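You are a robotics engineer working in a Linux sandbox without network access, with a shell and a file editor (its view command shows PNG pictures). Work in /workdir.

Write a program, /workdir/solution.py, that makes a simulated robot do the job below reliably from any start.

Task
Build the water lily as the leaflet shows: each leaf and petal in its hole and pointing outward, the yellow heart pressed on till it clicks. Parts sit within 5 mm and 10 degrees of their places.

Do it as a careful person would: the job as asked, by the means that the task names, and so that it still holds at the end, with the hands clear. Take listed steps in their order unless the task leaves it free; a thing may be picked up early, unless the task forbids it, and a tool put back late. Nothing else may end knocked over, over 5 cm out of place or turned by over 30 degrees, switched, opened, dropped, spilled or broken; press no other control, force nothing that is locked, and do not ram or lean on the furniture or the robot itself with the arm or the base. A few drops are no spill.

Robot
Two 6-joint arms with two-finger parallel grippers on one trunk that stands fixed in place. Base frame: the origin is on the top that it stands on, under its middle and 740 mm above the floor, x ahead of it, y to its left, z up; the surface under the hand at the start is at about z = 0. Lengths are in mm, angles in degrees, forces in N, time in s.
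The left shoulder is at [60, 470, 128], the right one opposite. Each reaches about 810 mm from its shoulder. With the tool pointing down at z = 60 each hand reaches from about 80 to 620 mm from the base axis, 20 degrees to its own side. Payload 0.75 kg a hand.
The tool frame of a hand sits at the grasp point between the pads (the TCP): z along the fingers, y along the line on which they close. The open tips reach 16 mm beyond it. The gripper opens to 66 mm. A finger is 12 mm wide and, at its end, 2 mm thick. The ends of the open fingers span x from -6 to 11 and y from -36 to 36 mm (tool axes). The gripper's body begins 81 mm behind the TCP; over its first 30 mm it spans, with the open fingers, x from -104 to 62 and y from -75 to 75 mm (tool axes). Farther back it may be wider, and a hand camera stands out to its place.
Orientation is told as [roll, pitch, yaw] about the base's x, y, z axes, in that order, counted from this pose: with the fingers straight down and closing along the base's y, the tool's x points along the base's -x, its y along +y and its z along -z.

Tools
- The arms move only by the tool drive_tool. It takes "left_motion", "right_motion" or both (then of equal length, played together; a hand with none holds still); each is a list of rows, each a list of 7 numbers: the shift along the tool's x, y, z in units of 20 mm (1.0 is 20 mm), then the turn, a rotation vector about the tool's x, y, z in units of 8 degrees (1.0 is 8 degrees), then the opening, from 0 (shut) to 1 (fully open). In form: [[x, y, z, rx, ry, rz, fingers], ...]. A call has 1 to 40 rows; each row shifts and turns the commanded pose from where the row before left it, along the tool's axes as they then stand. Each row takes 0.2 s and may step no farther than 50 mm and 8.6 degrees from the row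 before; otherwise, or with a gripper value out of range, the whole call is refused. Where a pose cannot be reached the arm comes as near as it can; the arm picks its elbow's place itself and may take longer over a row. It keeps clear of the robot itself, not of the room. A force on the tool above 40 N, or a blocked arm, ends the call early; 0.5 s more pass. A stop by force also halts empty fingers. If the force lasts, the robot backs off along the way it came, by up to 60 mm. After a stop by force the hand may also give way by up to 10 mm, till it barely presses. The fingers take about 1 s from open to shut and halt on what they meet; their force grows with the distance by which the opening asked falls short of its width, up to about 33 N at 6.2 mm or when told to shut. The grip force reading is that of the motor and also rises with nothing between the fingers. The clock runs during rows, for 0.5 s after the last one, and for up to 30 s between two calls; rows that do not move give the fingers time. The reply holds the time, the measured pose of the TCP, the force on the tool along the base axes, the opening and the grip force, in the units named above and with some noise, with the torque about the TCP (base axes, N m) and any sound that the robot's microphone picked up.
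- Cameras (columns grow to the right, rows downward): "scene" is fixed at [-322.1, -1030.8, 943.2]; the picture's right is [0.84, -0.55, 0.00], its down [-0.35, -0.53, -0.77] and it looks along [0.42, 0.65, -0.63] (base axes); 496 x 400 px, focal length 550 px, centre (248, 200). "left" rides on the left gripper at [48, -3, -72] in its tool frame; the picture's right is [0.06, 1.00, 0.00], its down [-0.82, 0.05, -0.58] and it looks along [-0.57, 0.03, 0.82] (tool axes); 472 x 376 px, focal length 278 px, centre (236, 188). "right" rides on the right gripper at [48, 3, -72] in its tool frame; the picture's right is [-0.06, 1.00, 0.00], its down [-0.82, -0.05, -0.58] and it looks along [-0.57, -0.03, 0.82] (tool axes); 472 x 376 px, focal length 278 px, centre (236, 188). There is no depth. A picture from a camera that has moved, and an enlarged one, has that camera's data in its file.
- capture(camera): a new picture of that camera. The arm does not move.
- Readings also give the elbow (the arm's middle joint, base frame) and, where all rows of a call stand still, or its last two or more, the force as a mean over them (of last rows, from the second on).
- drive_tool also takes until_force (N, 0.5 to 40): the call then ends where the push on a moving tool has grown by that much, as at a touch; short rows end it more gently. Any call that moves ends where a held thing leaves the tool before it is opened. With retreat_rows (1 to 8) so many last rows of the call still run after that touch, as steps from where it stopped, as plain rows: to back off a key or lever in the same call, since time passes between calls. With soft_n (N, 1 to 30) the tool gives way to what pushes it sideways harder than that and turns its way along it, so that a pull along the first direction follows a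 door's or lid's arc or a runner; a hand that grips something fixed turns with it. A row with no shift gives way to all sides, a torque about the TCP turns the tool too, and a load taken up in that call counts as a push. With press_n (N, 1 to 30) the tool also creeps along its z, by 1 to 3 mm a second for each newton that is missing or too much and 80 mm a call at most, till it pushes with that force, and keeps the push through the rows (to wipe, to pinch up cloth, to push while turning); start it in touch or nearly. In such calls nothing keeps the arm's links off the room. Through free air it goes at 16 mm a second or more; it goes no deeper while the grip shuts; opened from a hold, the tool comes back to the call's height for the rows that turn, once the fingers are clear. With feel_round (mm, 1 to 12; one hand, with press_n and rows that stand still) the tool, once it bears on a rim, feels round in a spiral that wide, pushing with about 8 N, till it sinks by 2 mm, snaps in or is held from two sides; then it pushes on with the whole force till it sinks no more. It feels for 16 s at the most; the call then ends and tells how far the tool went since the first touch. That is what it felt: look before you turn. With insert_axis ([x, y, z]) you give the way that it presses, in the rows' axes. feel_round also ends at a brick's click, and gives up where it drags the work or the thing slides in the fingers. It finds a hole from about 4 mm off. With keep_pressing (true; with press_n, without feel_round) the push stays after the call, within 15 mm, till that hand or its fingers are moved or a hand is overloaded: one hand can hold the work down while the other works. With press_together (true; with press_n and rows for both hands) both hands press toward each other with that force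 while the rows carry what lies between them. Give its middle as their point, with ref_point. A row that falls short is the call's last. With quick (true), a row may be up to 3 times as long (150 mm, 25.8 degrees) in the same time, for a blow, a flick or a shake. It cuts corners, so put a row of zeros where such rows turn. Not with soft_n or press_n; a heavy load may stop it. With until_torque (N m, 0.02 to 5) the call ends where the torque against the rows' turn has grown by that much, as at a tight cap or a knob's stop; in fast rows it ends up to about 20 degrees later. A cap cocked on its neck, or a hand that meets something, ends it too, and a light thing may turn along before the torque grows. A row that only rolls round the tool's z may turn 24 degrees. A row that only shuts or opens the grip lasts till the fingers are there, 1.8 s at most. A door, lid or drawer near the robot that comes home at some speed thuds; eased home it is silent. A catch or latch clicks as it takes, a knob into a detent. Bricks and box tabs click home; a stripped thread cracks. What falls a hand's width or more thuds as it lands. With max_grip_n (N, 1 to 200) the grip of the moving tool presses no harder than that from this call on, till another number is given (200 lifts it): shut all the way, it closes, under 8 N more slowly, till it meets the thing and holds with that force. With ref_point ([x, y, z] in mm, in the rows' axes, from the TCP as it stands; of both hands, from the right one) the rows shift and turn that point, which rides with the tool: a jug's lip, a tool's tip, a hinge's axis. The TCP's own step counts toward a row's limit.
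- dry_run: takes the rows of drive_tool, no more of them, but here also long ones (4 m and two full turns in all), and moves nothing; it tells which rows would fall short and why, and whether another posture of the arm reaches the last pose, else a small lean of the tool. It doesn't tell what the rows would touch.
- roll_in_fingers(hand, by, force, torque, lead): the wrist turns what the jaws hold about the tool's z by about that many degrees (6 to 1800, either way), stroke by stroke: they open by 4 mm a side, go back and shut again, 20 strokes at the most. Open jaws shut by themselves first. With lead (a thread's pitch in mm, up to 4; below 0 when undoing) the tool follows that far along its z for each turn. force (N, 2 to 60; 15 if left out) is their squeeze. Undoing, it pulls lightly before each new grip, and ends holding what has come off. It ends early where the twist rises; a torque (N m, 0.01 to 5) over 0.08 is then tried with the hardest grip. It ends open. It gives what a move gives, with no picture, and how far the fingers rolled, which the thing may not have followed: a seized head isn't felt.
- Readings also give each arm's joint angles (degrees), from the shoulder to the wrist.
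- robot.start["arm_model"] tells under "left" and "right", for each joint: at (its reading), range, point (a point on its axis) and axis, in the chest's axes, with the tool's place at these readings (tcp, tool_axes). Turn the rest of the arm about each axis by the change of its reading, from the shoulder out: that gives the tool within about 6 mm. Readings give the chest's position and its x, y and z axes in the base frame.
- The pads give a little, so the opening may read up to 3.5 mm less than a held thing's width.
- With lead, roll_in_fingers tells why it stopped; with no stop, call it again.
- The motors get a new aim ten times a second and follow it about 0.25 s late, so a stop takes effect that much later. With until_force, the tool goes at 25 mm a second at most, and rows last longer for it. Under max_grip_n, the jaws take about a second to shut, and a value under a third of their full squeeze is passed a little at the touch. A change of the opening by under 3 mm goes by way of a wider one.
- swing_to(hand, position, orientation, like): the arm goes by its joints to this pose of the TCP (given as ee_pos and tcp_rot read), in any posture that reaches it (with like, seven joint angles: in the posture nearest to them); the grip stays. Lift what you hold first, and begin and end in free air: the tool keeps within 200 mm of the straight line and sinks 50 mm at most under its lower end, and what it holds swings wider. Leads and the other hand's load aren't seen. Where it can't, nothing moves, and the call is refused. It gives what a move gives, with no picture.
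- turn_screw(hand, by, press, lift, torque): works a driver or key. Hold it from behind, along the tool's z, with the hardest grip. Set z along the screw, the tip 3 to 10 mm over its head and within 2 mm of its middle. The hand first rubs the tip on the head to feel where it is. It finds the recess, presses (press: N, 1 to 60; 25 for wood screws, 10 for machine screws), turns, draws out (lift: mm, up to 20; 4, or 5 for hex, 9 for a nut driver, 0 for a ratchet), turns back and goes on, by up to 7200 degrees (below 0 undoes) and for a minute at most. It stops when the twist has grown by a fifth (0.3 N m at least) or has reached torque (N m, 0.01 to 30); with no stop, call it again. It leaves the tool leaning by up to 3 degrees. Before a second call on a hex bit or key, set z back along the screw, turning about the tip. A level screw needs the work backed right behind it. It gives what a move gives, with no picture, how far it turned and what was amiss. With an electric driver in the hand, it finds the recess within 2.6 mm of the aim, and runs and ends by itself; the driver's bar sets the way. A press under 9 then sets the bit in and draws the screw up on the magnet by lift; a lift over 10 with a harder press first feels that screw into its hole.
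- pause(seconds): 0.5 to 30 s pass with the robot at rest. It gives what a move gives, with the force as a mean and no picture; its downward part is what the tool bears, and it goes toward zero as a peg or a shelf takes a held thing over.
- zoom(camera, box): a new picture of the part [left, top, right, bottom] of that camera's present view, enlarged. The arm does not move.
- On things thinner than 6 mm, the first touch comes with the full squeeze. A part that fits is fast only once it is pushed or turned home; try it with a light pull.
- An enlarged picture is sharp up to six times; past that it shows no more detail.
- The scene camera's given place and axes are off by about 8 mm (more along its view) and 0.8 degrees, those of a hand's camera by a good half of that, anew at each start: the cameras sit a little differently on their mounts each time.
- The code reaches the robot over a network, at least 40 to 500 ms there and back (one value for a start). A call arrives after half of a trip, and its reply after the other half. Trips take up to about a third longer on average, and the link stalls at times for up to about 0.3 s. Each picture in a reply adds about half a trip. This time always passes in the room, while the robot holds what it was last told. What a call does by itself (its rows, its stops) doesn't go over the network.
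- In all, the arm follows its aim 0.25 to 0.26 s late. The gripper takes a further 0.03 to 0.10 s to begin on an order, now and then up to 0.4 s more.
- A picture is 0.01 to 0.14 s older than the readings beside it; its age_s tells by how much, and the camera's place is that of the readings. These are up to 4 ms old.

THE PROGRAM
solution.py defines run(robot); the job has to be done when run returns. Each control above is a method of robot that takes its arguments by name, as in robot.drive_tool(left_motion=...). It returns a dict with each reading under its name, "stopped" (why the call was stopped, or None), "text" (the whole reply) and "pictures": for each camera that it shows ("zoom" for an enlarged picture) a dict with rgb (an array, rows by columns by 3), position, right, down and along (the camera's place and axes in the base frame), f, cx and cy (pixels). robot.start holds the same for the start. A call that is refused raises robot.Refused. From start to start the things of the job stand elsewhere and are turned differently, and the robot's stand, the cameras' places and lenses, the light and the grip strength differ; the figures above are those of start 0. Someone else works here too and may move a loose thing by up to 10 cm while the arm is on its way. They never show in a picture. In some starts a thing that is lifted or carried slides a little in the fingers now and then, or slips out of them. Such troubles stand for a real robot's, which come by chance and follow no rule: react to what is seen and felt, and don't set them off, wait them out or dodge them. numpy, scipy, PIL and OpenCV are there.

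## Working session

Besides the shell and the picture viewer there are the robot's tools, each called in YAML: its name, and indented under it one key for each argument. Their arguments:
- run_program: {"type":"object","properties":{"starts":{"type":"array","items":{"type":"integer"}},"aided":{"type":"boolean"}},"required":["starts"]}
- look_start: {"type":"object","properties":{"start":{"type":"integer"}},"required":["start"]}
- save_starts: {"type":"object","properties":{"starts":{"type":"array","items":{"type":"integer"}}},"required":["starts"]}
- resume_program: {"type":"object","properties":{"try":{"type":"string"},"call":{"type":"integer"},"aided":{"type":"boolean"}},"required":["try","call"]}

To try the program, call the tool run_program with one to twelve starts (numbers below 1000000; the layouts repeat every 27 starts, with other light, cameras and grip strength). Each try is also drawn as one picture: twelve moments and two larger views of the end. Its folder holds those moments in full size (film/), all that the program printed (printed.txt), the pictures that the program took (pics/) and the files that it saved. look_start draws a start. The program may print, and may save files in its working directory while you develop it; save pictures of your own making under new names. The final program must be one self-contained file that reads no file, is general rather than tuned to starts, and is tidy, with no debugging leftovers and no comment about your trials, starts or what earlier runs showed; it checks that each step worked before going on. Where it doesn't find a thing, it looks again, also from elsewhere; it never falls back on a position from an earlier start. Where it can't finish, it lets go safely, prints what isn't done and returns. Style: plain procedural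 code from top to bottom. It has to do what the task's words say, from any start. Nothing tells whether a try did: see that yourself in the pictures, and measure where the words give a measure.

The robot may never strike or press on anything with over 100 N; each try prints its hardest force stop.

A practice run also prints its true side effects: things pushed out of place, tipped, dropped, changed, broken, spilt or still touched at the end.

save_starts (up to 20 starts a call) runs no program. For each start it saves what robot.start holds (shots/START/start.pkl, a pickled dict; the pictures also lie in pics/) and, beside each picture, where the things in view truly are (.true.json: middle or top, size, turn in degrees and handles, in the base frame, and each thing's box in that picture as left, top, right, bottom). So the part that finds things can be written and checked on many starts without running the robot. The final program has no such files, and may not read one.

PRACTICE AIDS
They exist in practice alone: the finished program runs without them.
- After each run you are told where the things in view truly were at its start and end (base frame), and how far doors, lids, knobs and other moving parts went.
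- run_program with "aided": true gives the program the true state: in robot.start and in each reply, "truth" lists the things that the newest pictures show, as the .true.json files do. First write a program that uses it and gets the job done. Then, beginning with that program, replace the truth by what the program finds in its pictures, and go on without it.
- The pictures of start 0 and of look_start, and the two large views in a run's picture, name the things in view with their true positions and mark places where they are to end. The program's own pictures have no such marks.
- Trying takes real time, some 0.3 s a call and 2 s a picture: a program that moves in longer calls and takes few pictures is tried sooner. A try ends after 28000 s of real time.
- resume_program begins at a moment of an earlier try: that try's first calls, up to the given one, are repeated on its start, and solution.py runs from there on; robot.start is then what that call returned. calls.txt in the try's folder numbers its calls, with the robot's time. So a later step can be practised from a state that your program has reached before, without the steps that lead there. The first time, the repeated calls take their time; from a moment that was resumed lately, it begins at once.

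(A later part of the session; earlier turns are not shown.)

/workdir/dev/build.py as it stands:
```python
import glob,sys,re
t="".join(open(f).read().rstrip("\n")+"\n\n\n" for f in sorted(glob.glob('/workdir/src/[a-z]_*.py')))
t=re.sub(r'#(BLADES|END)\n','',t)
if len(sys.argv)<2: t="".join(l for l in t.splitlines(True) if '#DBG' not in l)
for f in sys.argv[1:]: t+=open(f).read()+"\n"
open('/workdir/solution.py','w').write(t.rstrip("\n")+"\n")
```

```bash
cd /workdir/dev; python build.py; cd /workdir; python -c "import solution"; grep -n "trace\|DBG" solution.py; awk 'length>120' solution.py; wc -l solution.py; tail -130 solution.py
```

```text
1874 solution.py
        elif covers_a_hole(job, seat):
            job.filled.remove(seat)
            job.parts.append(Record(kind=kind, pose=fit.pose))


def deliver(job, arm, wanted):
    """Seats the held part if it is wanted now and can well be seated the way it is held; else lays it down."""
    take_turn(job, arm)
    travel(job, arm, reared(arm, arm.joints))
    check_hold(job, arm)
    part, grasp = arm.held, inverse(arm.grasp)
    options = seating(job, arm, part, grasp[None])
    best, cost = options.costs.argmin(), options.costs.min() if wanted and not arm.fumbled else np.inf
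    relay = plan_relay(job, part, [Record(cost=0, arm=arm, grasp=grasp)] if cost > RELAY_COST else [])
    if relay.cost < cost:
        lay_down(job, arm, relay.laying.pose @ grasp)
    elif np.isfinite(cost):
        insert(job, arm, options.seats[best], options.frames[best])
    else:
        put_back(job, arm)


# ---------------------------------------------------------------- the job

PATIENCE = 56  # Moves to spend on one part; a setback counts as three.


def look_again(job, kind):
    """Finds the pad, the boards and the loose parts of this kind anew, from other places than before."""
    job.parts = [part for part in job.parts if part.kind != kind]
    find_pad(job)
    views = survey(job)
    find_fixtures(job, views, list(SOCKETS), "grey", 230, 8)
    find_parts(job, views)


def fetch(job, kind):
    """Takes up a part that is in the lily's way, or one of this kind, or else one that lies in its way."""
    parts = [part for part in job.parts if part.kind == kind]
    plan = plan_pick(job, in_the_way(job, kind) if job.effort < PATIENCE / 2 else [])
    if np.isinf(plan.cost):
        plan = plan_pick(job, parts)
    if np.isinf(plan.cost):
        plan = plan_pick(job, [other for other in job.parts if other.kind != kind and open_seats(job, other.kind)
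                               and any(length((other.pose - part.pose)[:3, 3]) < 90 for part in parts)])
    if np.isinf(plan.cost):
        look_again(job, kind)
        raise Setback(f"there was no {kind} to pick up")
    pick_up(job, plan.arm, plan.part, plan.grasp)


def built(job):
    return len(job.filled) == len(SEATS) and job.clicked and job.checked


def next_move(job):
    """Does the next thing that the lily needs."""
    kind = next((kind for kind, *_ in STEPS if open_seats(job, kind)), None)
    holder = next((arm for arm in job.arms if arm.held), None)
    if holder:
        deliver(job, holder, wanted=holder.held.kind == kind)
    elif "leaflet" not in job.fixtures:
        find_parts(job, map_table(job))
    elif job.lost:
        find_lost(job, job.lost.pop())
    elif kind:
        fetch(job, kind)
    elif not job.checked:
        check_seats(job, range(len(SEATS)))
        job.checked = True
    else:
        job.checked = False
        press_heart(job)


def recover(job):
    """Gets the hands back into free air after a setback."""
    for arm in job.arms:
        if not holding(arm):
            let_go(job, arm)
        elif arm_gap([BLANKET], arm, arm.joints) < 0:
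            go_straight(job, arm, shift(0, 0, STAND_OFF) @ tool_pose(arm), stride=8)
            travel(job, arm, reared(arm, arm.joints))
        anchor(job, arm)


def withdraw(job):
    """Lays back what a hand still holds, and parks both arms."""
    for arm in sorted(job.arms, key=lambda arm: bool(arm.held)):
        for _ in range(3):
            with suppress(Setback, job.robot.Refused):
                if holding(arm):
                    put_back(job, arm)
                let_go(job, arm)
                park(job, arm)
                break


def report(job):
    undone = [f"{len(open_seats(job, kind))} x {kind} not in place" for kind, *_ in STEPS if open_seats(job, kind)]
    if not job.clicked:
        undone.append("the heart has not clicked")
    if not job.checked:
        undone.append("the last look at the whole lily is missing")
    print("Not done: " + ", ".join(undone) + "." if undone else "The water lily is built.")


def run(robot):
    arms = [start_arm(robot, "left", (60, 470, 128)), start_arm(robot, "right", (60, -470, 128))]
    job = Record(robot=robot, arms=arms, table=TABLE_CORE, fixtures={}, marks={}, sightings=[], misfit=0.0,
                 parts=[], lost=[], blanks=[], tries=[], filled=set(), effort=0, clicked=False, checked=False)
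    upset, most_filled = True, 0
    while job.effort < PATIENCE and not built(job):
        try:
            if upset:
                recover(job)
            upset = False
            next_move(job)
        except (Setback, robot.Refused, ValueError, cv2.error) as setback:
            print(f"Setback: {setback}.")
            upset = True
            for arm in arms:
                arm.mishaps.append(arm.joints)
        job.effort += 3 if upset else 1
        if len(job.filled) > most_filled:
            most_filled, job.effort, job.tries = len(job.filled), 0, []
            for arm in arms:
                arm.mishaps = []
    withdraw(job)
    report(job)
```

run_program:
  starts: [3001,3002,3003,3004,3005,3006,3007,3008,3009,3010,3011,3012]

```text
start 3001: the program ran to its end; ended at 1484 s after 650 calls; force stops 0; side effects: none; picture: runs/019_start3001/film.png
truly, at the start (base frame, mm): lily pad middle [375.0, 144.0, 23.0], turned 99.0 degrees; lily leaf middle [427.0, -352.0, 5.0], turned -6.0 degrees; lily leaf middle [438.0, -151.0, 13.0], turned 7.0 degrees; lily leaf middle [264.0, -381.0, 5.0], turned 120.0 degrees; large petal middle [412.0, 475.0, 11.0], turned 93.0 degrees; large petal middle [66.0, 338.0, 3.0], turned 100.0 degrees; large petal middle [273.0, 282.0, 18.0], turned 72.0 degrees; large petal middle [309.0, 371.0, 11.0], turned 149.0 degrees; large petal middle [417.0, -9.0, 3.0], turned 103.0 degrees; small petal middle [182.0, 177.0, 4.0], turned 24.0 degrees; small petal middle [458.0, -60.0, 4.0], turned 46.0 degrees; small petal middle [229.0, -55.0, 8.0], turned -166.0 degrees; small petal middle [175.0, -291.0, 4.0], turned 75.0 degrees; small petal middle [300.0, -66.0, 9.0], turned 30.0 degrees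; lily heart middle [435.0, 543.0, 18.0], turned 166.0 degrees; leaf board middle [345.0, -195.0, 12.0], turned -90.0 degrees
truly, at the end (base frame, mm): lily pad middle [370.0, 148.0, 23.0], turned 100.0 degrees; lily leaf middle [305.0, 81.0, 20.0], turned 136.0 degrees; lily leaf middle [287.0, 189.0, 20.0], turned 64.0 degrees; lily leaf middle [462.0, 163.0, 20.0], turned -80.0 degrees; large petal middle [336.0, 214.0, 28.0], turned 28.0 degrees; large petal middle [438.0, 114.0, 28.0], turned -116.0 degrees; large petal middle [423.0, 201.0, 28.0], turned -44.0 degrees; large petal middle [296.0, 135.0, 28.0], turned 100.0 degrees; large petal middle [359.0, 73.0, 28.0], turned 172.0 degrees; small petal middle [341.0, 118.0, 48.0], turned 136.0 degrees; small petal middle [376.0, 188.0, 48.0], turned -9.0 degrees; small petal middle [390.0, 112.0, 48.0], turned -152.0 degrees; small petal middle [334.0, 166.0, 48.0], turned 64.0 degrees; small petal middle [411.0, 154.0, 48.0], turned -81.0 degrees; lily heart middle [370.0, 148.0, 51.0], turned 18.0 degrees; petal board middle [345.0, 375.0, 12.0], turned -90.0 degrees
The water lily is built.

start 3002: the program ran to its end; ended at 1194 s after 531 calls; force stops 0; side effects: none; picture: runs/019_start3002/film.png
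truly, at the start (base frame, mm): lily pad middle [239.0, -3.0, 23.0], turned -142.0 degrees; lily leaf middle [216.0, -461.0, 5.0], turned 84.0 degrees; lily leaf middle [377.0, -343.0, 20.0], turned 83.0 degrees; lily leaf middle [585.0, -290.0, 5.0], turned 170.0 degrees; large petal middle [310.0, 156.0, 8.0], turned -163.0 degrees; large petal middle [416.0, 410.0, 4.0], turned -74.0 degrees; large petal middle [435.0, 176.0, 7.0], turned 71.0 degrees; large petal middle [330.0, 424.0, 3.0], turned -101.0 degrees; small petal middle [274.0, -156.0, 4.0], turned 92.0 degrees; small petal middle [425.0, -147.0, 8.0], turned 161.0 degrees; small petal middle [411.0, -231.0, 12.0], turned -19.0 degrees; small petal middle [393.0, -417.0, 8.0], turned -42.0 degrees; lily heart middle [329.0, 251.0, 26.0], turned -15.0 degrees; leaf board middle [345.0, -295.0, 12.0], turned -90.0 degrees; petal board middle [345.0, 275.0, 12.0], turned -90.0 degrees; lily leaflet middle [623.0, 12.0, 133.0], turned -93.0 degrees
truly, at the end (base frame, mm): lily pad middle [238.0, -4.0, 23.0], turned -142.0 degrees; lily leaf middle [241.0, -97.0, 20.0], turned -178.0 degrees; lily leaf middle [327.0, -29.0, 20.0], turned -106.0 degrees; lily leaf middle [181.0, 70.0, 20.0], turned 38.0 degrees; large petal middle [235.0, 72.0, 28.0], turned 2.0 degrees; large petal middle [196.0, -66.0, 28.0], turned 146.0 degrees; large petal middle [309.0, 22.0, 28.0], turned -70.0 degrees; large petal middle [166.0, 18.0, 28.0], turned 74.0 degrees; large petal middle [284.0, -63.0, 28.0], turned -142.0 degrees; small petal middle [261.0, 31.0, 48.0], turned -34.0 degrees; small petal middle [213.0, 29.0, 48.0], turned 38.0 degrees; small petal middle [239.0, -44.0, 48.0], turned -178.0 degrees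; small petal middle [277.0, -15.0, 48.0], turned -106.0 degrees; small petal middle [199.0, -17.0, 48.0], turned 110.0 degrees; lily heart middle [238.0, -4.0, 51.0], turned 66.0 degrees; leaf board middle [345.0, -295.0, 12.0], turned -90.0 degrees
The water lily is built.

start 3003: the program ran to its end; ended at 1431 s after 631 calls; force stops 0; side effects: none; picture: runs/019_start3003/film.png
truly, at the start (base frame, mm): lily pad middle [379.0, 45.0, 23.0], turned 95.0 degrees; lily leaf middle [354.0, -245.0, 13.0], turned 102.0 degrees; lily leaf middle [440.0, -376.0, 9.0], turned 157.0 degrees; lily leaf middle [511.0, -173.0, 12.0], turned 164.0 degrees; large petal middle [178.0, 324.0, 3.0], turned 170.0 degrees; large petal middle [165.0, 57.0, 3.0], turned 171.0 degrees; large petal middle [142.0, 163.0, 3.0], turned 107.0 degrees; large petal middle [444.0, 396.0, 11.0], turned -105.0 degrees; large petal middle [219.0, 453.0, 3.0], turned 93.0 degrees; small petal middle [170.0, -306.0, 4.0], turned 131.0 degrees; small petal middle [280.0, -397.0, 12.0], turned -74.0 degrees; small petal middle [310.0, -441.0, 4.0], turned -115.0 degrees; small petal middle [247.0, -2.0, 4.0], turned -61.0 degrees; small petal middle [199.0, -106.0, 4.0], turned 120.0 degrees; lily heart middle [417.0, 184.0, 18.0], turned -7.0 degrees; leaf board middle [345.0, -245.0, 12.0], turned -90.0 degrees
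truly, at the end (base frame, mm): lily pad middle [376.0, 45.0, 23.0], turned 94.0 degrees; lily leaf middle [468.0, 52.0, 20.0], turned -86.0 degrees; lily leaf middle [304.0, -15.0, 20.0], turned 130.0 degrees; lily leaf middle [297.0, 95.0, 20.0], turned 58.0 degrees; large petal middle [439.0, 6.0, 28.0], turned -122.0 degrees; large petal middle [301.0, 40.0, 28.0], turned 94.0 degrees; large petal middle [358.0, -28.0, 28.0], turned 166.0 degrees; large petal middle [433.0, 94.0, 28.0], turned -50.0 degrees; large petal middle [347.0, 115.0, 28.0], turned 22.0 degrees; small petal middle [391.0, 8.0, 48.0], turned -157.0 degrees; small petal middle [341.0, 67.0, 48.0], turned 59.0 degrees; small petal middle [385.0, 85.0, 48.0], turned -15.0 degrees; small petal middle [345.0, 19.0, 48.0], turned 131.0 degrees; small petal middle [416.0, 48.0, 48.0], turned -86.0 degrees; lily heart middle [376.0, 45.0, 51.0], turned -132.0 degrees; petal board middle [373.0, 339.0, 12.0], turned -91.0 degrees
The water lily is built.

start 3004: the program ran to its end; ended at 1320 s after 596 calls; force stops 0; side effects: none; picture: runs/019_start3004/film.png
truly, at the start (base frame, mm): lily pad middle [324.0, 43.0, 23.0], turned -7.0 degrees; lily leaf middle [447.0, -142.0, 5.0], turned -100.0 degrees; lily leaf middle [355.0, -281.0, 20.0], turned -32.0 degrees; lily leaf middle [447.0, -326.0, 9.0], turned -81.0 degrees; large petal middle [443.0, 333.0, 7.0], turned 126.0 degrees; large petal middle [213.0, 471.0, 3.0], turned 56.0 degrees; large petal middle [188.0, 360.0, 3.0], turned 21.0 degrees; large petal middle [148.0, 51.0, 3.0], turned 150.0 degrees; large petal middle [474.0, 245.0, 8.0], turned -105.0 degrees; small petal middle [201.0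, -92.0, 4.0], turned -129.0 degrees; small petal middle [213.0, -388.0, 8.0], turned -112.0 degrees; small petal middle [361.0, -121.0, 4.0], turned 4.0 degrees; small petal middle [270.0, -319.0, 21.0], turned 95.0 degrees; small petal middle [379.0, -430.0, 8.0], turned 36.0 degrees; lily heart middle [151.0, 189.0, 18.0], turned -113.0 degrees; leaf board middle [345.0, -295.0, 12.0], turned -90.0 degrees
truly, at the end (base frame, mm): lily pad middle [322.0, 39.0, 23.0], turned -6.0 degrees; lily leaf middle [311.0, -53.0, 20.0], turned 174.0 degrees; lily leaf middle [276.0, 120.0, 20.0], turned 29.0 degrees; lily leaf middle [385.0, 108.0, 20.0], turned -42.0 degrees; large petal middle [359.0, -26.0, 28.0], turned -150.0 degrees; large petal middle [253.0, 71.0, 28.0], turned 66.0 degrees; large petal middle [271.0, -16.0, 28.0], turned 137.0 degrees; large petal middle [396.0, 54.0, 28.0], turned -78.0 degrees; large petal middle [330.0, 114.0, 28.0], turned -6.0 degrees; small petal middle [282.0, 31.0, 48.0], turned 102.0 degrees; small petal middle [302.0, 75.0, 48.0], turned 30.0 degrees; small petal middle [317.0, -1.0, 48.0], turned 174.0 degrees; small petal middle [350.0, 70.0, 48.0], turned -43.0 degrees; small petal middle [359.0, 22.0, 48.0], turned -115.0 degrees; lily heart middle [322.0, 39.0, 51.0], turned 152.0 degrees; leaf board middle [345.0, -295.0, 12.0], turned -90.0 degrees
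Setback: a heart is not seen where it was.
Setback: a heart did not go into its place.
The water lily is built.

start 3005: the program ran to its end; ended at 1501 s after 625 calls; force stops 0; side effects: none; picture: runs/019_start3005/film.png
truly, at the start (base frame, mm): lily pad middle [317.0, 117.0, 23.0], turned -3.0 degrees; lily leaf middle [170.0, -287.0, 8.0], turned -40.0 degrees; lily leaf middle [92.0, -190.0, 5.0], turned -132.0 degrees; lily leaf middle [359.0, -167.0, 20.0], turned 90.0 degrees; large petal middle [309.0, 481.0, 8.0], turned -9.0 degrees; large petal middle [78.0, 338.0, 3.0], turned 2.0 degrees; large petal middle [385.0, 257.0, 9.0], turned 112.0 degrees; large petal middle [281.0, 360.0, 11.0], turned 164.0 degrees; large petal middle [401.0, 518.0, 8.0], turned -36.0 degrees; small petal middle [176.0, -137.0, 20.0], turned 71.0 degrees; small petal middle [194.0, -21.0, 4.0], turned -162.0 degrees; small petal middle [450.0, -203.0, 4.0], turned -95.0 degrees; small petal middle [273.0, -127.0, 12.0], turned -173.0 degrees; small petal middle [212.0, -215.0, 21.0], turned 164.0 degrees; lily heart middle [228.0, 436.0, 26.0], turned -55.0 degrees; leaf board middle [295.0, -195.0, 12.0], turned -90.0 degrees
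truly, at the end (base frame, mm): lily pad middle [313.0, 114.0, 23.0], turned -4.0 degrees; lily leaf middle [263.0, 193.0, 20.0], turned 32.0 degrees; lily leaf middle [373.0, 185.0, 20.0], turned -40.0 degrees; lily leaf middle [306.0, 21.0, 20.0], turned 176.0 degrees; large petal middle [386.0, 132.0, 28.0], turned -76.0 degrees; large petal middle [264.0, 57.0, 28.0], turned 140.0 degrees; large petal middle [243.0, 143.0, 28.0], turned 68.0 degrees; large petal middle [352.0, 50.0, 28.0], turned -148.0 degrees; large petal middle [318.0, 189.0, 28.0], turned -4.0 degrees; small petal middle [291.0, 149.0, 48.0], turned 32.0 degrees; small petal middle [273.0, 105.0, 48.0], turned 104.0 degrees; small petal middle [310.0, 74.0, 48.0], turned 177.0 degrees; small petal middle [351.0, 99.0, 48.0], turned -112.0 degrees; small petal middle [339.0, 146.0, 48.0], turned -40.0 degrees; lily heart middle [313.0, 114.0, 51.0], turned -55.0 degrees; petal board middle [306.0, 379.0, 12.0], turned -90.0 degrees
The water lily is built.

start 3006: the program ran to its end; ended at 1822 s after 718 calls; force stops 0; side effects: none; picture: runs/019_start3006/film.png
truly, at the start (base frame, mm): lily pad middle [305.0, 140.0, 23.0], turned -89.0 degrees; lily leaf middle [163.0, 179.0, 5.0], turned 27.0 degrees; lily leaf middle [344.0, -259.0, 10.0], turned 149.0 degrees; lily leaf middle [317.0, -155.0, 24.0], turned 8.0 degrees; large petal middle [183.0, 376.0, 8.0], turned 101.0 degrees; large petal middle [311.0, 591.0, 3.0], turned -173.0 degrees; large petal middle [389.0, 287.0, 7.0], turned 51.0 degrees; small petal middle [265.0, -33.0, 8.0], turned 171.0 degrees; small petal middle [380.0, -18.0, 9.0], turned -40.0 degrees; small petal middle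 [192.0, 38.0, 4.0], turned -148.0 degrees; small petal middle [281.0, -324.0, 4.0], turned -74.0 degrees; small petal middle [163.0, -236.0, 8.0], turned -113.0 degrees; lily heart middle [416.0, 57.0, 18.0], turned 177.0 degrees; leaf board middle [295.0, -145.0, 12.0], turned -90.0 degrees; lily leaflet middle [574.0, 26.0, 133.0], turned -93.0 degrees; petal board middle [295.0, 425.0, 12.0], turned -90.0 degrees
truly, at the end (base frame, mm): lily pad middle [308.0, 138.0, 23.0], turned -88.0 degrees; lily leaf middle [385.0, 85.0, 20.0], turned -124.0 degrees; lily leaf middle [381.0, 195.0, 20.0], turned -52.0 degrees; lily leaf middle [215.0, 135.0, 20.0], turned 92.0 degrees; large petal middle [329.0, 210.0, 28.0], turned -16.0 degrees; large petal middle [246.0, 180.0, 28.0], turned 56.0 degrees; large petal middle [383.0, 140.0, 28.0], turned -88.0 degrees; large petal middle [334.0, 67.0, 28.0], turned -160.0 degrees; large petal middle [248.0, 92.0, 28.0], turned 128.0 degrees; small petal middle [342.0, 115.0, 48.0], turned -124.0 degrees; small petal middle [340.0, 163.0, 48.0], turned -52.0 degrees; small petal middle [267.0, 136.0, 48.0], turned 93.0 degrees; small petal middle [297.0, 98.0, 48.0], turned 165.0 degrees; small petal middle [294.0, 176.0, 48.0], turned 20.0 degrees; lily heart middle [308.0, 138.0, 51.0], turned 111.0 degrees; petal board middle [295.0, 425.0, 12.0], turned -90.0 degrees
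The water lily is built.

start 3007: the program ran to its end; ended at 1700 s after 723 calls; force stops 0; side effects: none; picture: runs/019_start3007/film.png
truly, at the start (base frame, mm): lily pad middle [364.0, 159.0, 23.0], turned 151.0 degrees; lily leaf middle [177.0, -47.0, 5.0], turned 17.0 degrees; lily leaf middle [214.0, -371.0, 5.0], turned 107.0 degrees; lily leaf middle [304.0, -93.0, 13.0], turned -109.0 degrees; large petal middle [457.0, 402.0, 8.0], turned -53.0 degrees; large petal middle [317.0, 611.0, 3.0], turned -54.0 degrees; large petal middle [458.0, 496.0, 8.0], turned -65.0 degrees; large petal middle [197.0, 184.0, 3.0], turned -161.0 degrees; large petal middle [219.0, 362.0, 17.0], turned 91.0 degrees; small petal middle [207.0, -203.0, 4.0], turned -166.0 degrees; small petal middle [220.0, 53.0, 4.0], turned -176.0 degrees; small petal middle [443.0, -317.0, 4.0], turned -175.0 degrees; small petal middle [466.0, -76.0, 9.0], turned -80.0 degrees; small petal middle [290.0, -276.0, 8.0], turned 28.0 degrees; lily heart middle [189.0, 290.0, 18.0], turned 124.0 degrees; leaf board middle [345.0, -145.0, 12.0], turned -90.0 degrees
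truly, at the end (base frame, mm): lily pad middle [363.0, 161.0, 23.0], turned 150.0 degrees; lily leaf middle [409.0, 242.0, 20.0], turned -30.0 degrees; lily leaf middle [373.0, 69.0, 20.0], turned -174.0 degrees; lily leaf middle [278.0, 122.0, 20.0], turned 114.0 degrees; large petal middle [413.0, 106.0, 28.0], turned -138.0 degrees; large petal middle [289.0, 176.0, 28.0], turned 78.0 degrees; large petal middle [326.0, 96.0, 28.0], turned 150.0 degrees; large petal middle [354.0, 236.0, 28.0], turned 6.0 degrees; large petal middle [431.0, 192.0, 28.0], turned -66.0 degrees; small petal middle [403.0, 153.0, 48.0], turned -102.0 degrees; small petal middle [383.0, 197.0, 48.0], turned -30.0 degrees; small petal middle [325.0, 144.0, 48.0], turned 114.0 degrees; small petal middle [335.0, 191.0, 48.0], turned 43.0 degrees; small petal middle [367.0, 120.0, 48.0], turned -173.0 degrees; lily heart middle [363.0, 161.0, 51.0], turned -43.0 degrees; petal board middle [354.0, 410.0, 12.0], turned -89.0 degrees
Setback: the left arm stopped in row 11 (left hand): the arm was blocked (arm near the robot's body); the commanded pose is now the measured one.
Setback: there was no large petal to pick up.
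The water lily is built.

start 3008: the program ran to its end; ended at 1385 s after 608 calls; force stops 0; side effects: none; picture: runs/019_start3008/film.png
truly, at the start (base frame, mm): lily pad middle [334.0, 41.0, 23.0], turned -67.0 degrees; lily leaf middle [90.0, 90.0, 5.0], turned 76.0 degrees; lily leaf middle [251.0, -348.0, 10.0], turned -175.0 degrees; lily leaf middle [455.0, -303.0, 16.0], turned 115.0 degrees; large petal middle [187.0, 240.0, 3.0], turned 2.0 degrees; large petal middle [270.0, 347.0, 11.0], turned -107.0 degrees; large petal middle [379.0, 197.0, 3.0], turned 94.0 degrees; large petal middle [4.0, 303.0, 3.0], turned 108.0 degrees; large petal middle [378.0, 319.0, 31.0], turned -78.0 degrees; small petal middle [176.0, -83.0, 4.0], turned -95.0 degrees; small petal middle [332.0, -454.0, 4.0], turned 156.0 degrees; small petal middle [141.0, 28.0, 4.0], turned 41.0 degrees; small petal middle [175.0, -198.0, 8.0], turned -23.0 degrees; small petal middle [380.0, -128.0, 8.0], turned -152.0 degrees; lily heart middle [262.0, 192.0, 18.0], turned -122.0 degrees; lily leaflet middle [575.0, 32.0, 133.0], turned -92.0 degrees
truly, at the end (base frame, mm): lily pad middle [338.0, 39.0, 23.0], turned -67.0 degrees; lily leaf middle [386.0, 119.0, 20.0], turned -31.0 degrees; lily leaf middle [253.0, 2.0, 20.0], turned 113.0 degrees; lily leaf middle [429.0, 18.0, 20.0], turned -103.0 degrees; large petal middle [388.0, -18.0, 28.0], turned -139.0 degrees; large petal middle [265.0, 56.0, 28.0], turned 77.0 degrees; large petal middle [408.0, 68.0, 28.0], turned -67.0 degrees; large petal middle [332.0, 114.0, 28.0], turned 5.0 degrees; large petal middle [300.0, -26.0, 28.0], turned 149.0 degrees; small petal middle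 [301.0, 23.0, 48.0], turned 113.0 degrees; small petal middle [359.0, 74.0, 48.0], turned -31.0 degrees; small petal middle [342.0, -2.0, 48.0], turned -175.0 degrees; small petal middle [378.0, 29.0, 48.0], turned -103.0 degrees; small petal middle [312.0, 69.0, 48.0], turned 41.0 degrees; lily heart middle [338.0, 39.0, 51.0], turned 78.0 degrees; petal board middle [320.0, 348.0, 12.0], turned -78.0 degrees
Setback: a small petal is not seen where it was.
The water lily is built.

start 3009: the program ran to its end; ended at 1693 s after 707 calls; force stops 0; side effects: none; picture: runs/019_start3009/film.png
truly, at the start (base frame, mm): lily pad middle [393.0, 59.0, 23.0], turned 147.0 degrees; lily leaf middle [342.0, -92.0, 20.0], turned -90.0 degrees; lily leaf middle [180.0, -174.0, 5.0], turned 129.0 degrees; lily leaf middle [429.0, -167.0, 13.0], turned 39.0 degrees; large petal middle [353.0, 496.0, 8.0], turned 1.0 degrees; large petal middle [467.0, 469.0, 21.0], turned 81.0 degrees; large petal middle [171.0, 288.0, 3.0], turned -75.0 degrees; large petal middle [478.0, 350.0, 8.0], turned -99.0 degrees; large petal middle [153.0, 179.0, 3.0], turned -150.0 degrees; small petal middle [250.0, 23.0, 4.0], turned -38.0 degrees; small petal middle [225.0, 129.0, 4.0], turned 45.0 degrees; small petal middle [368.0, -333.0, 20.0], turned -94.0 degrees; small petal middle [322.0, -322.0, 9.0], turned 177.0 degrees; small petal middle [171.0, -298.0, 4.0], turned 67.0 degrees; lily heart middle [187.0, -70.0, 18.0], turned 68.0 degrees; leaf board middle [345.0, -195.0, 12.0], turned -90.0 degrees
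truly, at the end (base frame, mm): lily pad middle [391.0, 64.0, 23.0], turned 147.0 degrees; lily leaf middle [304.0, 31.0, 20.0], turned 111.0 degrees; lily leaf middle [442.0, 141.0, 20.0], turned -33.0 degrees; lily leaf middle [395.0, -29.0, 20.0], turned -177.0 degrees; large petal middle [350.0, 1.0, 28.0], turned 147.0 degrees; large petal middle [438.0, 5.0, 28.0], turned -141.0 degrees; large petal middle [318.0, 84.0, 28.0], turned 75.0 degrees; large petal middle [461.0, 90.0, 28.0], turned -69.0 degrees; large petal middle [388.0, 139.0, 28.0], turned 3.0 degrees; small petal middle [393.0, 23.0, 48.0], turned -177.0 degrees; small petal middle [365.0, 96.0, 48.0], turned 39.0 degrees; small petal middle [430.0, 53.0, 48.0], turned -105.0 degrees; small petal middle [353.0, 49.0, 48.0], turned 111.0 degrees; small petal middle [414.0, 98.0, 48.0], turned -33.0 degrees; lily heart middle [391.0, 64.0, 51.0], turned -119.0 degrees; petal board middle [361.0, 392.0, 12.0], turned -86.0 degrees
Setback: a small petal is not seen where it was.
Setback: the fingers missed a small petal.
Setback: the left arm stopped in row 8 (left hand): the held thing left the tool; the commanded pose is now the measured one.
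The water lily is built.

start 3010: the program ran to its end; ended at 1649 s after 615 calls; force stops 0; side effects: none; picture: runs/019_start3010/film.png
truly, at the start (base frame, mm): lily pad middle [219.0, 5.0, 23.0], turned -6.0 degrees; lily leaf middle [72.0, -186.0, 5.0], turned 16.0 degrees; lily leaf middle [303.0, -497.0, 5.0], turned -171.0 degrees; lily leaf middle [212.0, -175.0, 9.0], turned 74.0 degrees; large petal middle [391.0, 485.0, 3.0], turned -59.0 degrees; large petal middle [286.0, 190.0, 26.0], turned 91.0 degrees; large petal middle [96.0, 218.0, 3.0], turned 58.0 degrees; large petal middle [478.0, 86.0, 3.0], turned -16.0 degrees; large petal middle [337.0, 164.0, 7.0], turned 42.0 degrees; small petal middle [405.0, -50.0, 4.0], turned 8.0 degrees; small petal middle [355.0, 65.0, 4.0], turned 38.0 degrees; small petal middle [327.0, -325.0, 12.0], turned 47.0 degrees; small petal middle [300.0, -141.0, 4.0], turned 95.0 degrees; small petal middle [208.0, -245.0, 8.0], turned -91.0 degrees; lily heart middle [477.0, -28.0, 18.0], turned -142.0 degrees; petal board middle [345.0, 275.0, 12.0], turned -90.0 degrees
truly, at the end (base frame, mm): lily pad middle [217.0, 6.0, 23.0], turned -5.0 degrees; lily leaf middle [169.0, 86.0, 20.0], turned 31.0 degrees; lily leaf middle [278.0, 76.0, 20.0], turned -41.0 degrees; lily leaf middle [208.0, -87.0, 20.0], turned 175.0 degrees; large petal middle [256.0, -58.0, 28.0], turned -149.0 degrees; large petal middle [223.0, 81.0, 28.0], turned -5.0 degrees; large petal middle [167.0, -51.0, 28.0], turned 139.0 degrees; large petal middle [290.0, 23.0, 28.0], turned -77.0 degrees; large petal middle [148.0, 36.0, 28.0], turned 67.0 degrees; small petal middle [213.0, -35.0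, 48.0], turned 175.0 degrees; small petal middle [244.0, 38.0, 47.0], turned -41.0 degrees; small petal middle [177.0, -3.0, 48.0], turned 103.0 degrees; small petal middle [195.0, 42.0, 47.0], turned 31.0 degrees; small petal middle [255.0, -10.0, 48.0], turned -113.0 degrees; lily heart middle [217.0, 6.0, 51.0], turned -73.0 degrees; leaf board middle [345.0, -295.0, 12.0], turned -90.0 degrees
Setback: there was no large petal to pick up.
The water lily is built.

start 3011: the program ran to its end; ended at 1571 s after 619 calls; force stops 0; side effects: none; picture: runs/019_start3011/film.png
truly, at the start (base frame, mm): lily pad middle [172.0, 245.0, 23.0], turned 1.0 degrees; lily leaf middle [466.0, -16.0, 9.0], turned -98.0 degrees; lily leaf middle [397.0, -291.0, 5.0], turned 68.0 degrees; lily leaf middle [150.0, -62.0, 5.0], turned 17.0 degrees; large petal middle [301.0, 253.0, 3.0], turned 23.0 degrees; large petal middle [409.0, 303.0, 3.0], turned 86.0 degrees; large petal middle [436.0, 398.0, 11.0], turned -178.0 degrees; large petal middle [428.0, 637.0, 3.0], turned -138.0 degrees; small petal middle [395.0, -114.0, 22.0], turned 98.0 degrees; small petal middle [185.0, 59.0, 4.0], turned 14.0 degrees; small petal middle [243.0, 124.0, 4.0], turned -72.0 degrees; small petal middle [349.0, 59.0, 4.0], turned 41.0 degrees; small petal middle [501.0, -78.0, 4.0], turned -98.0 degrees; lily heart middle [393.0, 186.0, 18.0], turned 75.0 degrees; cd spindle middle [625.0, -430.0, 43.0], turned 90.0 degrees; petal board middle [345.0, 475.0, 12.0], turned -90.0 degrees
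truly, at the end (base frame, mm): lily pad middle [174.0, 248.0, 23.0], turned 0.0 degrees; lily leaf middle [229.0, 323.0, 20.0], turned -36.0 degrees; lily leaf middle [120.0, 324.0, 20.0], turned 36.0 degrees; lily leaf middle [173.0, 155.0, 20.0], turned 180.0 degrees; large petal middle [246.0, 271.0, 28.0], turned -72.0 degrees; large petal middle [218.0, 187.0, 28.0], turned -144.0 degrees; large petal middle [129.0, 188.0, 28.0], turned 144.0 degrees; large petal middle [103.0, 272.0, 28.0], turned 72.0 degrees; large petal middle [175.0, 323.0, 28.0], turned 0.0 degrees; small petal middle [150.0, 282.0, 48.0], turned 36.0 degrees; small petal middle [174.0, 207.0, 48.0], turned 180.0 degrees; small petal middle [212.0, 235.0, 48.0], turned -108.0 degrees; small petal middle [135.0, 236.0, 48.0], turned 108.0 degrees; small petal middle [198.0, 281.0, 48.0], turned -36.0 degrees; lily heart middle [174.0, 248.0, 51.0], turned -135.0 degrees; petal board middle [345.0, 475.0, 12.0], turned -90.0 degrees
The water lily is built.

start 3012: the program ran to its end; ended at 1526 s after 686 calls; force stops 0; side effects: none; picture: runs/019_start3012/film.png
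truly, at the start (base frame, mm): lily pad middle [212.0, 70.0, 23.0], turned -14.0 degrees; lily leaf middle [364.0, 110.0, 5.0], turned -2.0 degrees; lily leaf middle [494.0, -125.0, 16.0], turned 118.0 degrees; lily leaf middle [459.0, -229.0, 13.0], turned 8.0 degrees; large petal middle [228.0, 453.0, 3.0], turned -165.0 degrees; large petal middle [464.0, 324.0, 11.0], turned -29.0 degrees; large petal middle [175.0, 343.0, 3.0], turned 41.0 degrees; large petal middle [476.0, 127.0, 3.0], turned -42.0 degrees; large petal middle [289.0, 251.0, 9.0], turned 32.0 degrees; small petal middle [362.0, -147.0, 19.0], turned -154.0 degrees; small petal middle [313.0, -227.0, 22.0], turned 157.0 degrees; small petal middle [157.0, -113.0, 4.0], turned 60.0 degrees; small petal middle [168.0, -294.0, 4.0], turned 60.0 degrees; small petal middle [431.0, 16.0, 4.0], turned -58.0 degrees; lily heart middle [379.0, 489.0, 26.0], turned -162.0 degrees; leaf board middle [361.0, -208.0, 12.0], turned -87.0 degrees
truly, at the end (base frame, mm): lily pad middle [211.0, 69.0, 23.0], turned -14.0 degrees; lily leaf middle [188.0, -21.0, 20.0], turned 166.0 degrees; lily leaf middle [176.0, 155.0, 20.0], turned 22.0 degrees; lily leaf middle [282.0, 129.0, 20.0], turned -50.0 degrees; large petal middle [153.0, 21.0, 28.0], turned 130.0 degrees; large petal middle [239.0, -1.0, 28.0], turned -158.0 degrees; large petal middle [229.0, 142.0, 28.0], turned -14.0 degrees; large petal middle [286.0, 74.0, 28.0], turned -86.0 degrees; large petal middle [147.0, 109.0, 28.0], turned 58.0 degrees; small petal middle [195.0, 107.0, 48.0], turned 22.0 degrees; small petal middle [170.0, 66.0, 48.0], turned 94.0 degrees; small petal middle [200.0, 29.0, 48.0], turned 166.0 degrees;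 small petal middle [242.0, 95.0, 48.0], turned -50.0 degrees; small petal middle [245.0, 47.0, 48.0], turned -122.0 degrees; lily heart middle [211.0, 69.0, 51.0], turned 84.0 degrees; petal board middle [385.0, 372.0, 12.0], turned -86.0 degrees
The water lily is built.
```

View /workdir/runs/019_start3007/film.png

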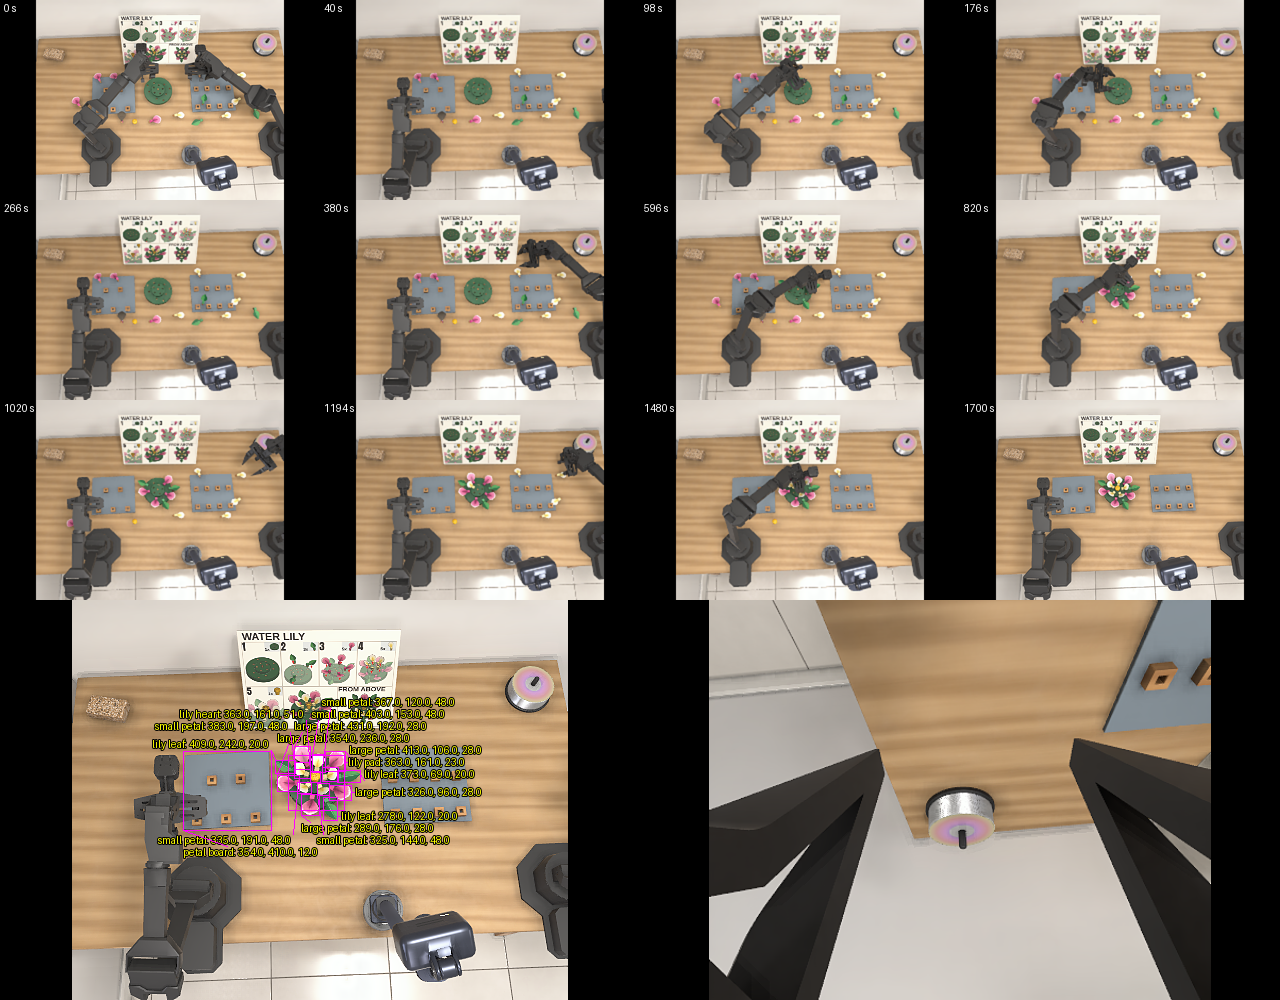

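```bash
cd /workdir; ls runs/019_start3007 | head; grep -n -i "block" runs/019_start3007/calls.txt | cut -c1-400; grep -l -i "blocked" runs/01[5-9]*/printed.txt; head -5 runs/019_start3007/calls.txt | cut -c1-300; ls shots | head -50
```

```text
calls.txt
film
film.png
pics
printed.txt
solution.py
runs/019_start3007/printed.txt
1 1.2 s swing_to
2 2.1 s swing_to
3 5.4 s drive_tool
4 9.4 s drive_tool
5 9.5 s capture
0
1
10
11
12
13
14
15
16
17
18
19
2
20
21
22
23
24
25
26
27
28
3
4
5
54
6
7
8
9
```

```bash
cd /workdir; cp solution.py dev/clean_019.py; ls src dev; cat dev/x_dbg.py; cat dev/build.py; cat runs/019_start3007/printed.txt; ls runs/019_start3007/pics | wc -l; ls runs/019_start3007/pics | head -8
```

```text
dev:
build.py
calib0.py
calib1.py
clean_019.py
clues.py
common.py
data9.py
e1.py
e2.py
e3.py
e4.py
e5.py
e6.py
e7.py
e8.py
e9.py
ed.py
fake.py
fingerfit.py
fit1_la.pkl
fit1_le.pkl
fit1_sm.pkl
fit_large.pkl
fit_leaf.pkl
fit_small.pkl
genblades.py
kin0.py
label9.py
layouts.py
mont.py
obs0.pkl
padfit0.pkl
padfit0.py
partfit0.py
partfit1.py
rect.py
rep.py
shapefit.py
sysid.py
t1.py
t10.py
t11.py
t12.py
t2.py
t3.py
t4.py
t5.py
t6.py
t7.py
t8.py
t9.py
t_dry.py
t_plan.py
t_survey.py
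x_dbg.py
x_dry.py
x_giveup.py
x_inj.py
x_peg.py
x_press.py
x_survey.py

src:
a_base.py
b_models.py
c_vision.py
d_arm.py
e_room.py
f_motion.py
g_look.py
h_calib.py
i_survey.py
j_parts.py
k_plan.py
l_handle.py
z_run.py
import pickle,time,builtins,traceback
_L=[]; _T=[]; _S=Record(t=0,n=0,t0=time.time(),c0=time.process_time(),calls=[])
np.set_printoptions(precision=1,suppress=True,linewidth=200)
def trace(job,tag,views=(),fit=None,edges=None,prior=None):
    s=f"{len(_L)} c{_S.n} t{_S.t:.0f} {tag}"
    if fit is not None: s+=f" {fit.share:.2f}/{fit.amount:.0f} "+(str(to_step(inverse(prior)@fit.pose)) if prior is not None else f"{fit.pose[:3,3].round()} tilt {angle(fit.pose[:3,2],UP):.0f}")
    _T.append(" ".join(s.split())); V=[]
    for v in views:
        P=[pixels(v,moved(T,edges(moved(inverse(T),v.camera[:3,3]))[0])).astype(np.float32) for T in ([fit.pose]+([prior] if prior is not None else []))] if fit else []
        V.append(dict(pic=v.pic,camera=v.camera,hidden=cv2.imencode(".png",v.hidden)[1],P=P,hand=v.arm.name,joints=v.joints))
    _L.append(dict(text=_T[-1],views=V,fit=fit,prior=prior,fixtures=dict(job.fixtures),filled=set(job.filled),table=job.table,parts=[Record(**vars(p)) for p in job.parts],arms=[Record(**{**vars(a),"trim":a.trim.copy(),"mishaps":list(a.mishaps),"held":a.held and Record(**vars(a.held))}) for a in job.arms],misfit=job.misfit))
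def print(*a):
    _T.append("## "+" ".join(map(str,a))); (builtins.print(*a) if not str(a[0]).startswith("Setback") else 0)
_hv=hand_view
def hand_view(arm,picture):
    v=_hv(arm,picture); v.pic=dict(picture,rgb=cv2.imencode(".png",picture["rgb"])[1]); return v
_sv=survey
def survey(job,*a,**k):
    V=_sv(job,*a,**k); trace(job,f"survey {len(V)}",V); return V
class _Spy:
    def __init__(s,r): s.r=r; s.start=r.start; s.Refused=r.Refused
    def __getattr__(s,n):
        def f(**k):
            o=getattr(s.r,n)(**k); _S.n+=1; _S.t=o.get("time_s",_S.t); _S.calls.append((n,k,{a:b for a,b in o.items() if a not in("pictures","truth")}))
            ex=[str(b)[:90] for a,b in o.items() if a=="heard" or "out of reach" in a]
            if ex: _T.append(f"   c{_S.n} note: {ex}")
            return o
        return f
_run=run
def run(robot):
    try: _run(_Spy(robot))
    except Exception: _T.append(traceback.format_exc()); raise
    finally:
        _T.append(f"real {time.time()-_S.t0:.0f} cpu {time.process_time()-_S.c0:.0f} sim {_S.t:.0f} calls {_S.n}")
        open("trace.txt","w").write("\n".join(_T)+"\n"); pickle.dump(_S.calls,open("replies.pkl","wb"))
        for i in range(0,len(_L),40): pickle.dump(_L[i:i+40],open(f"log{i//40:02d}.pkl","wb"))
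import glob,sys,re
t="".join(open(f).read().rstrip("\n")+"\n\n\n" for f in sorted(glob.glob('/workdir/src/[a-z]_*.py')))
t=re.sub(r'#(BLADES|END)\n','',t)
if len(sys.argv)<2: t="".join(l for l in t.splitlines(True) if '#DBG' not in l)
for f in sys.argv[1:]: t+=open(f).read()+"\n"
open('/workdir/solution.py','w').write(t.rstrip("\n")+"\n")
Setback: the left arm stopped in row 11 (left hand): the arm was blocked (arm near the robot's body); the commanded pose is now the measured one.
Setback: there was no large petal to pick up.
The water lily is built.
412
000_left.json
000_left.png
000_right.json
000_right.png
000_scene.json
000_scene.png
006_right.json
006_right.png
```

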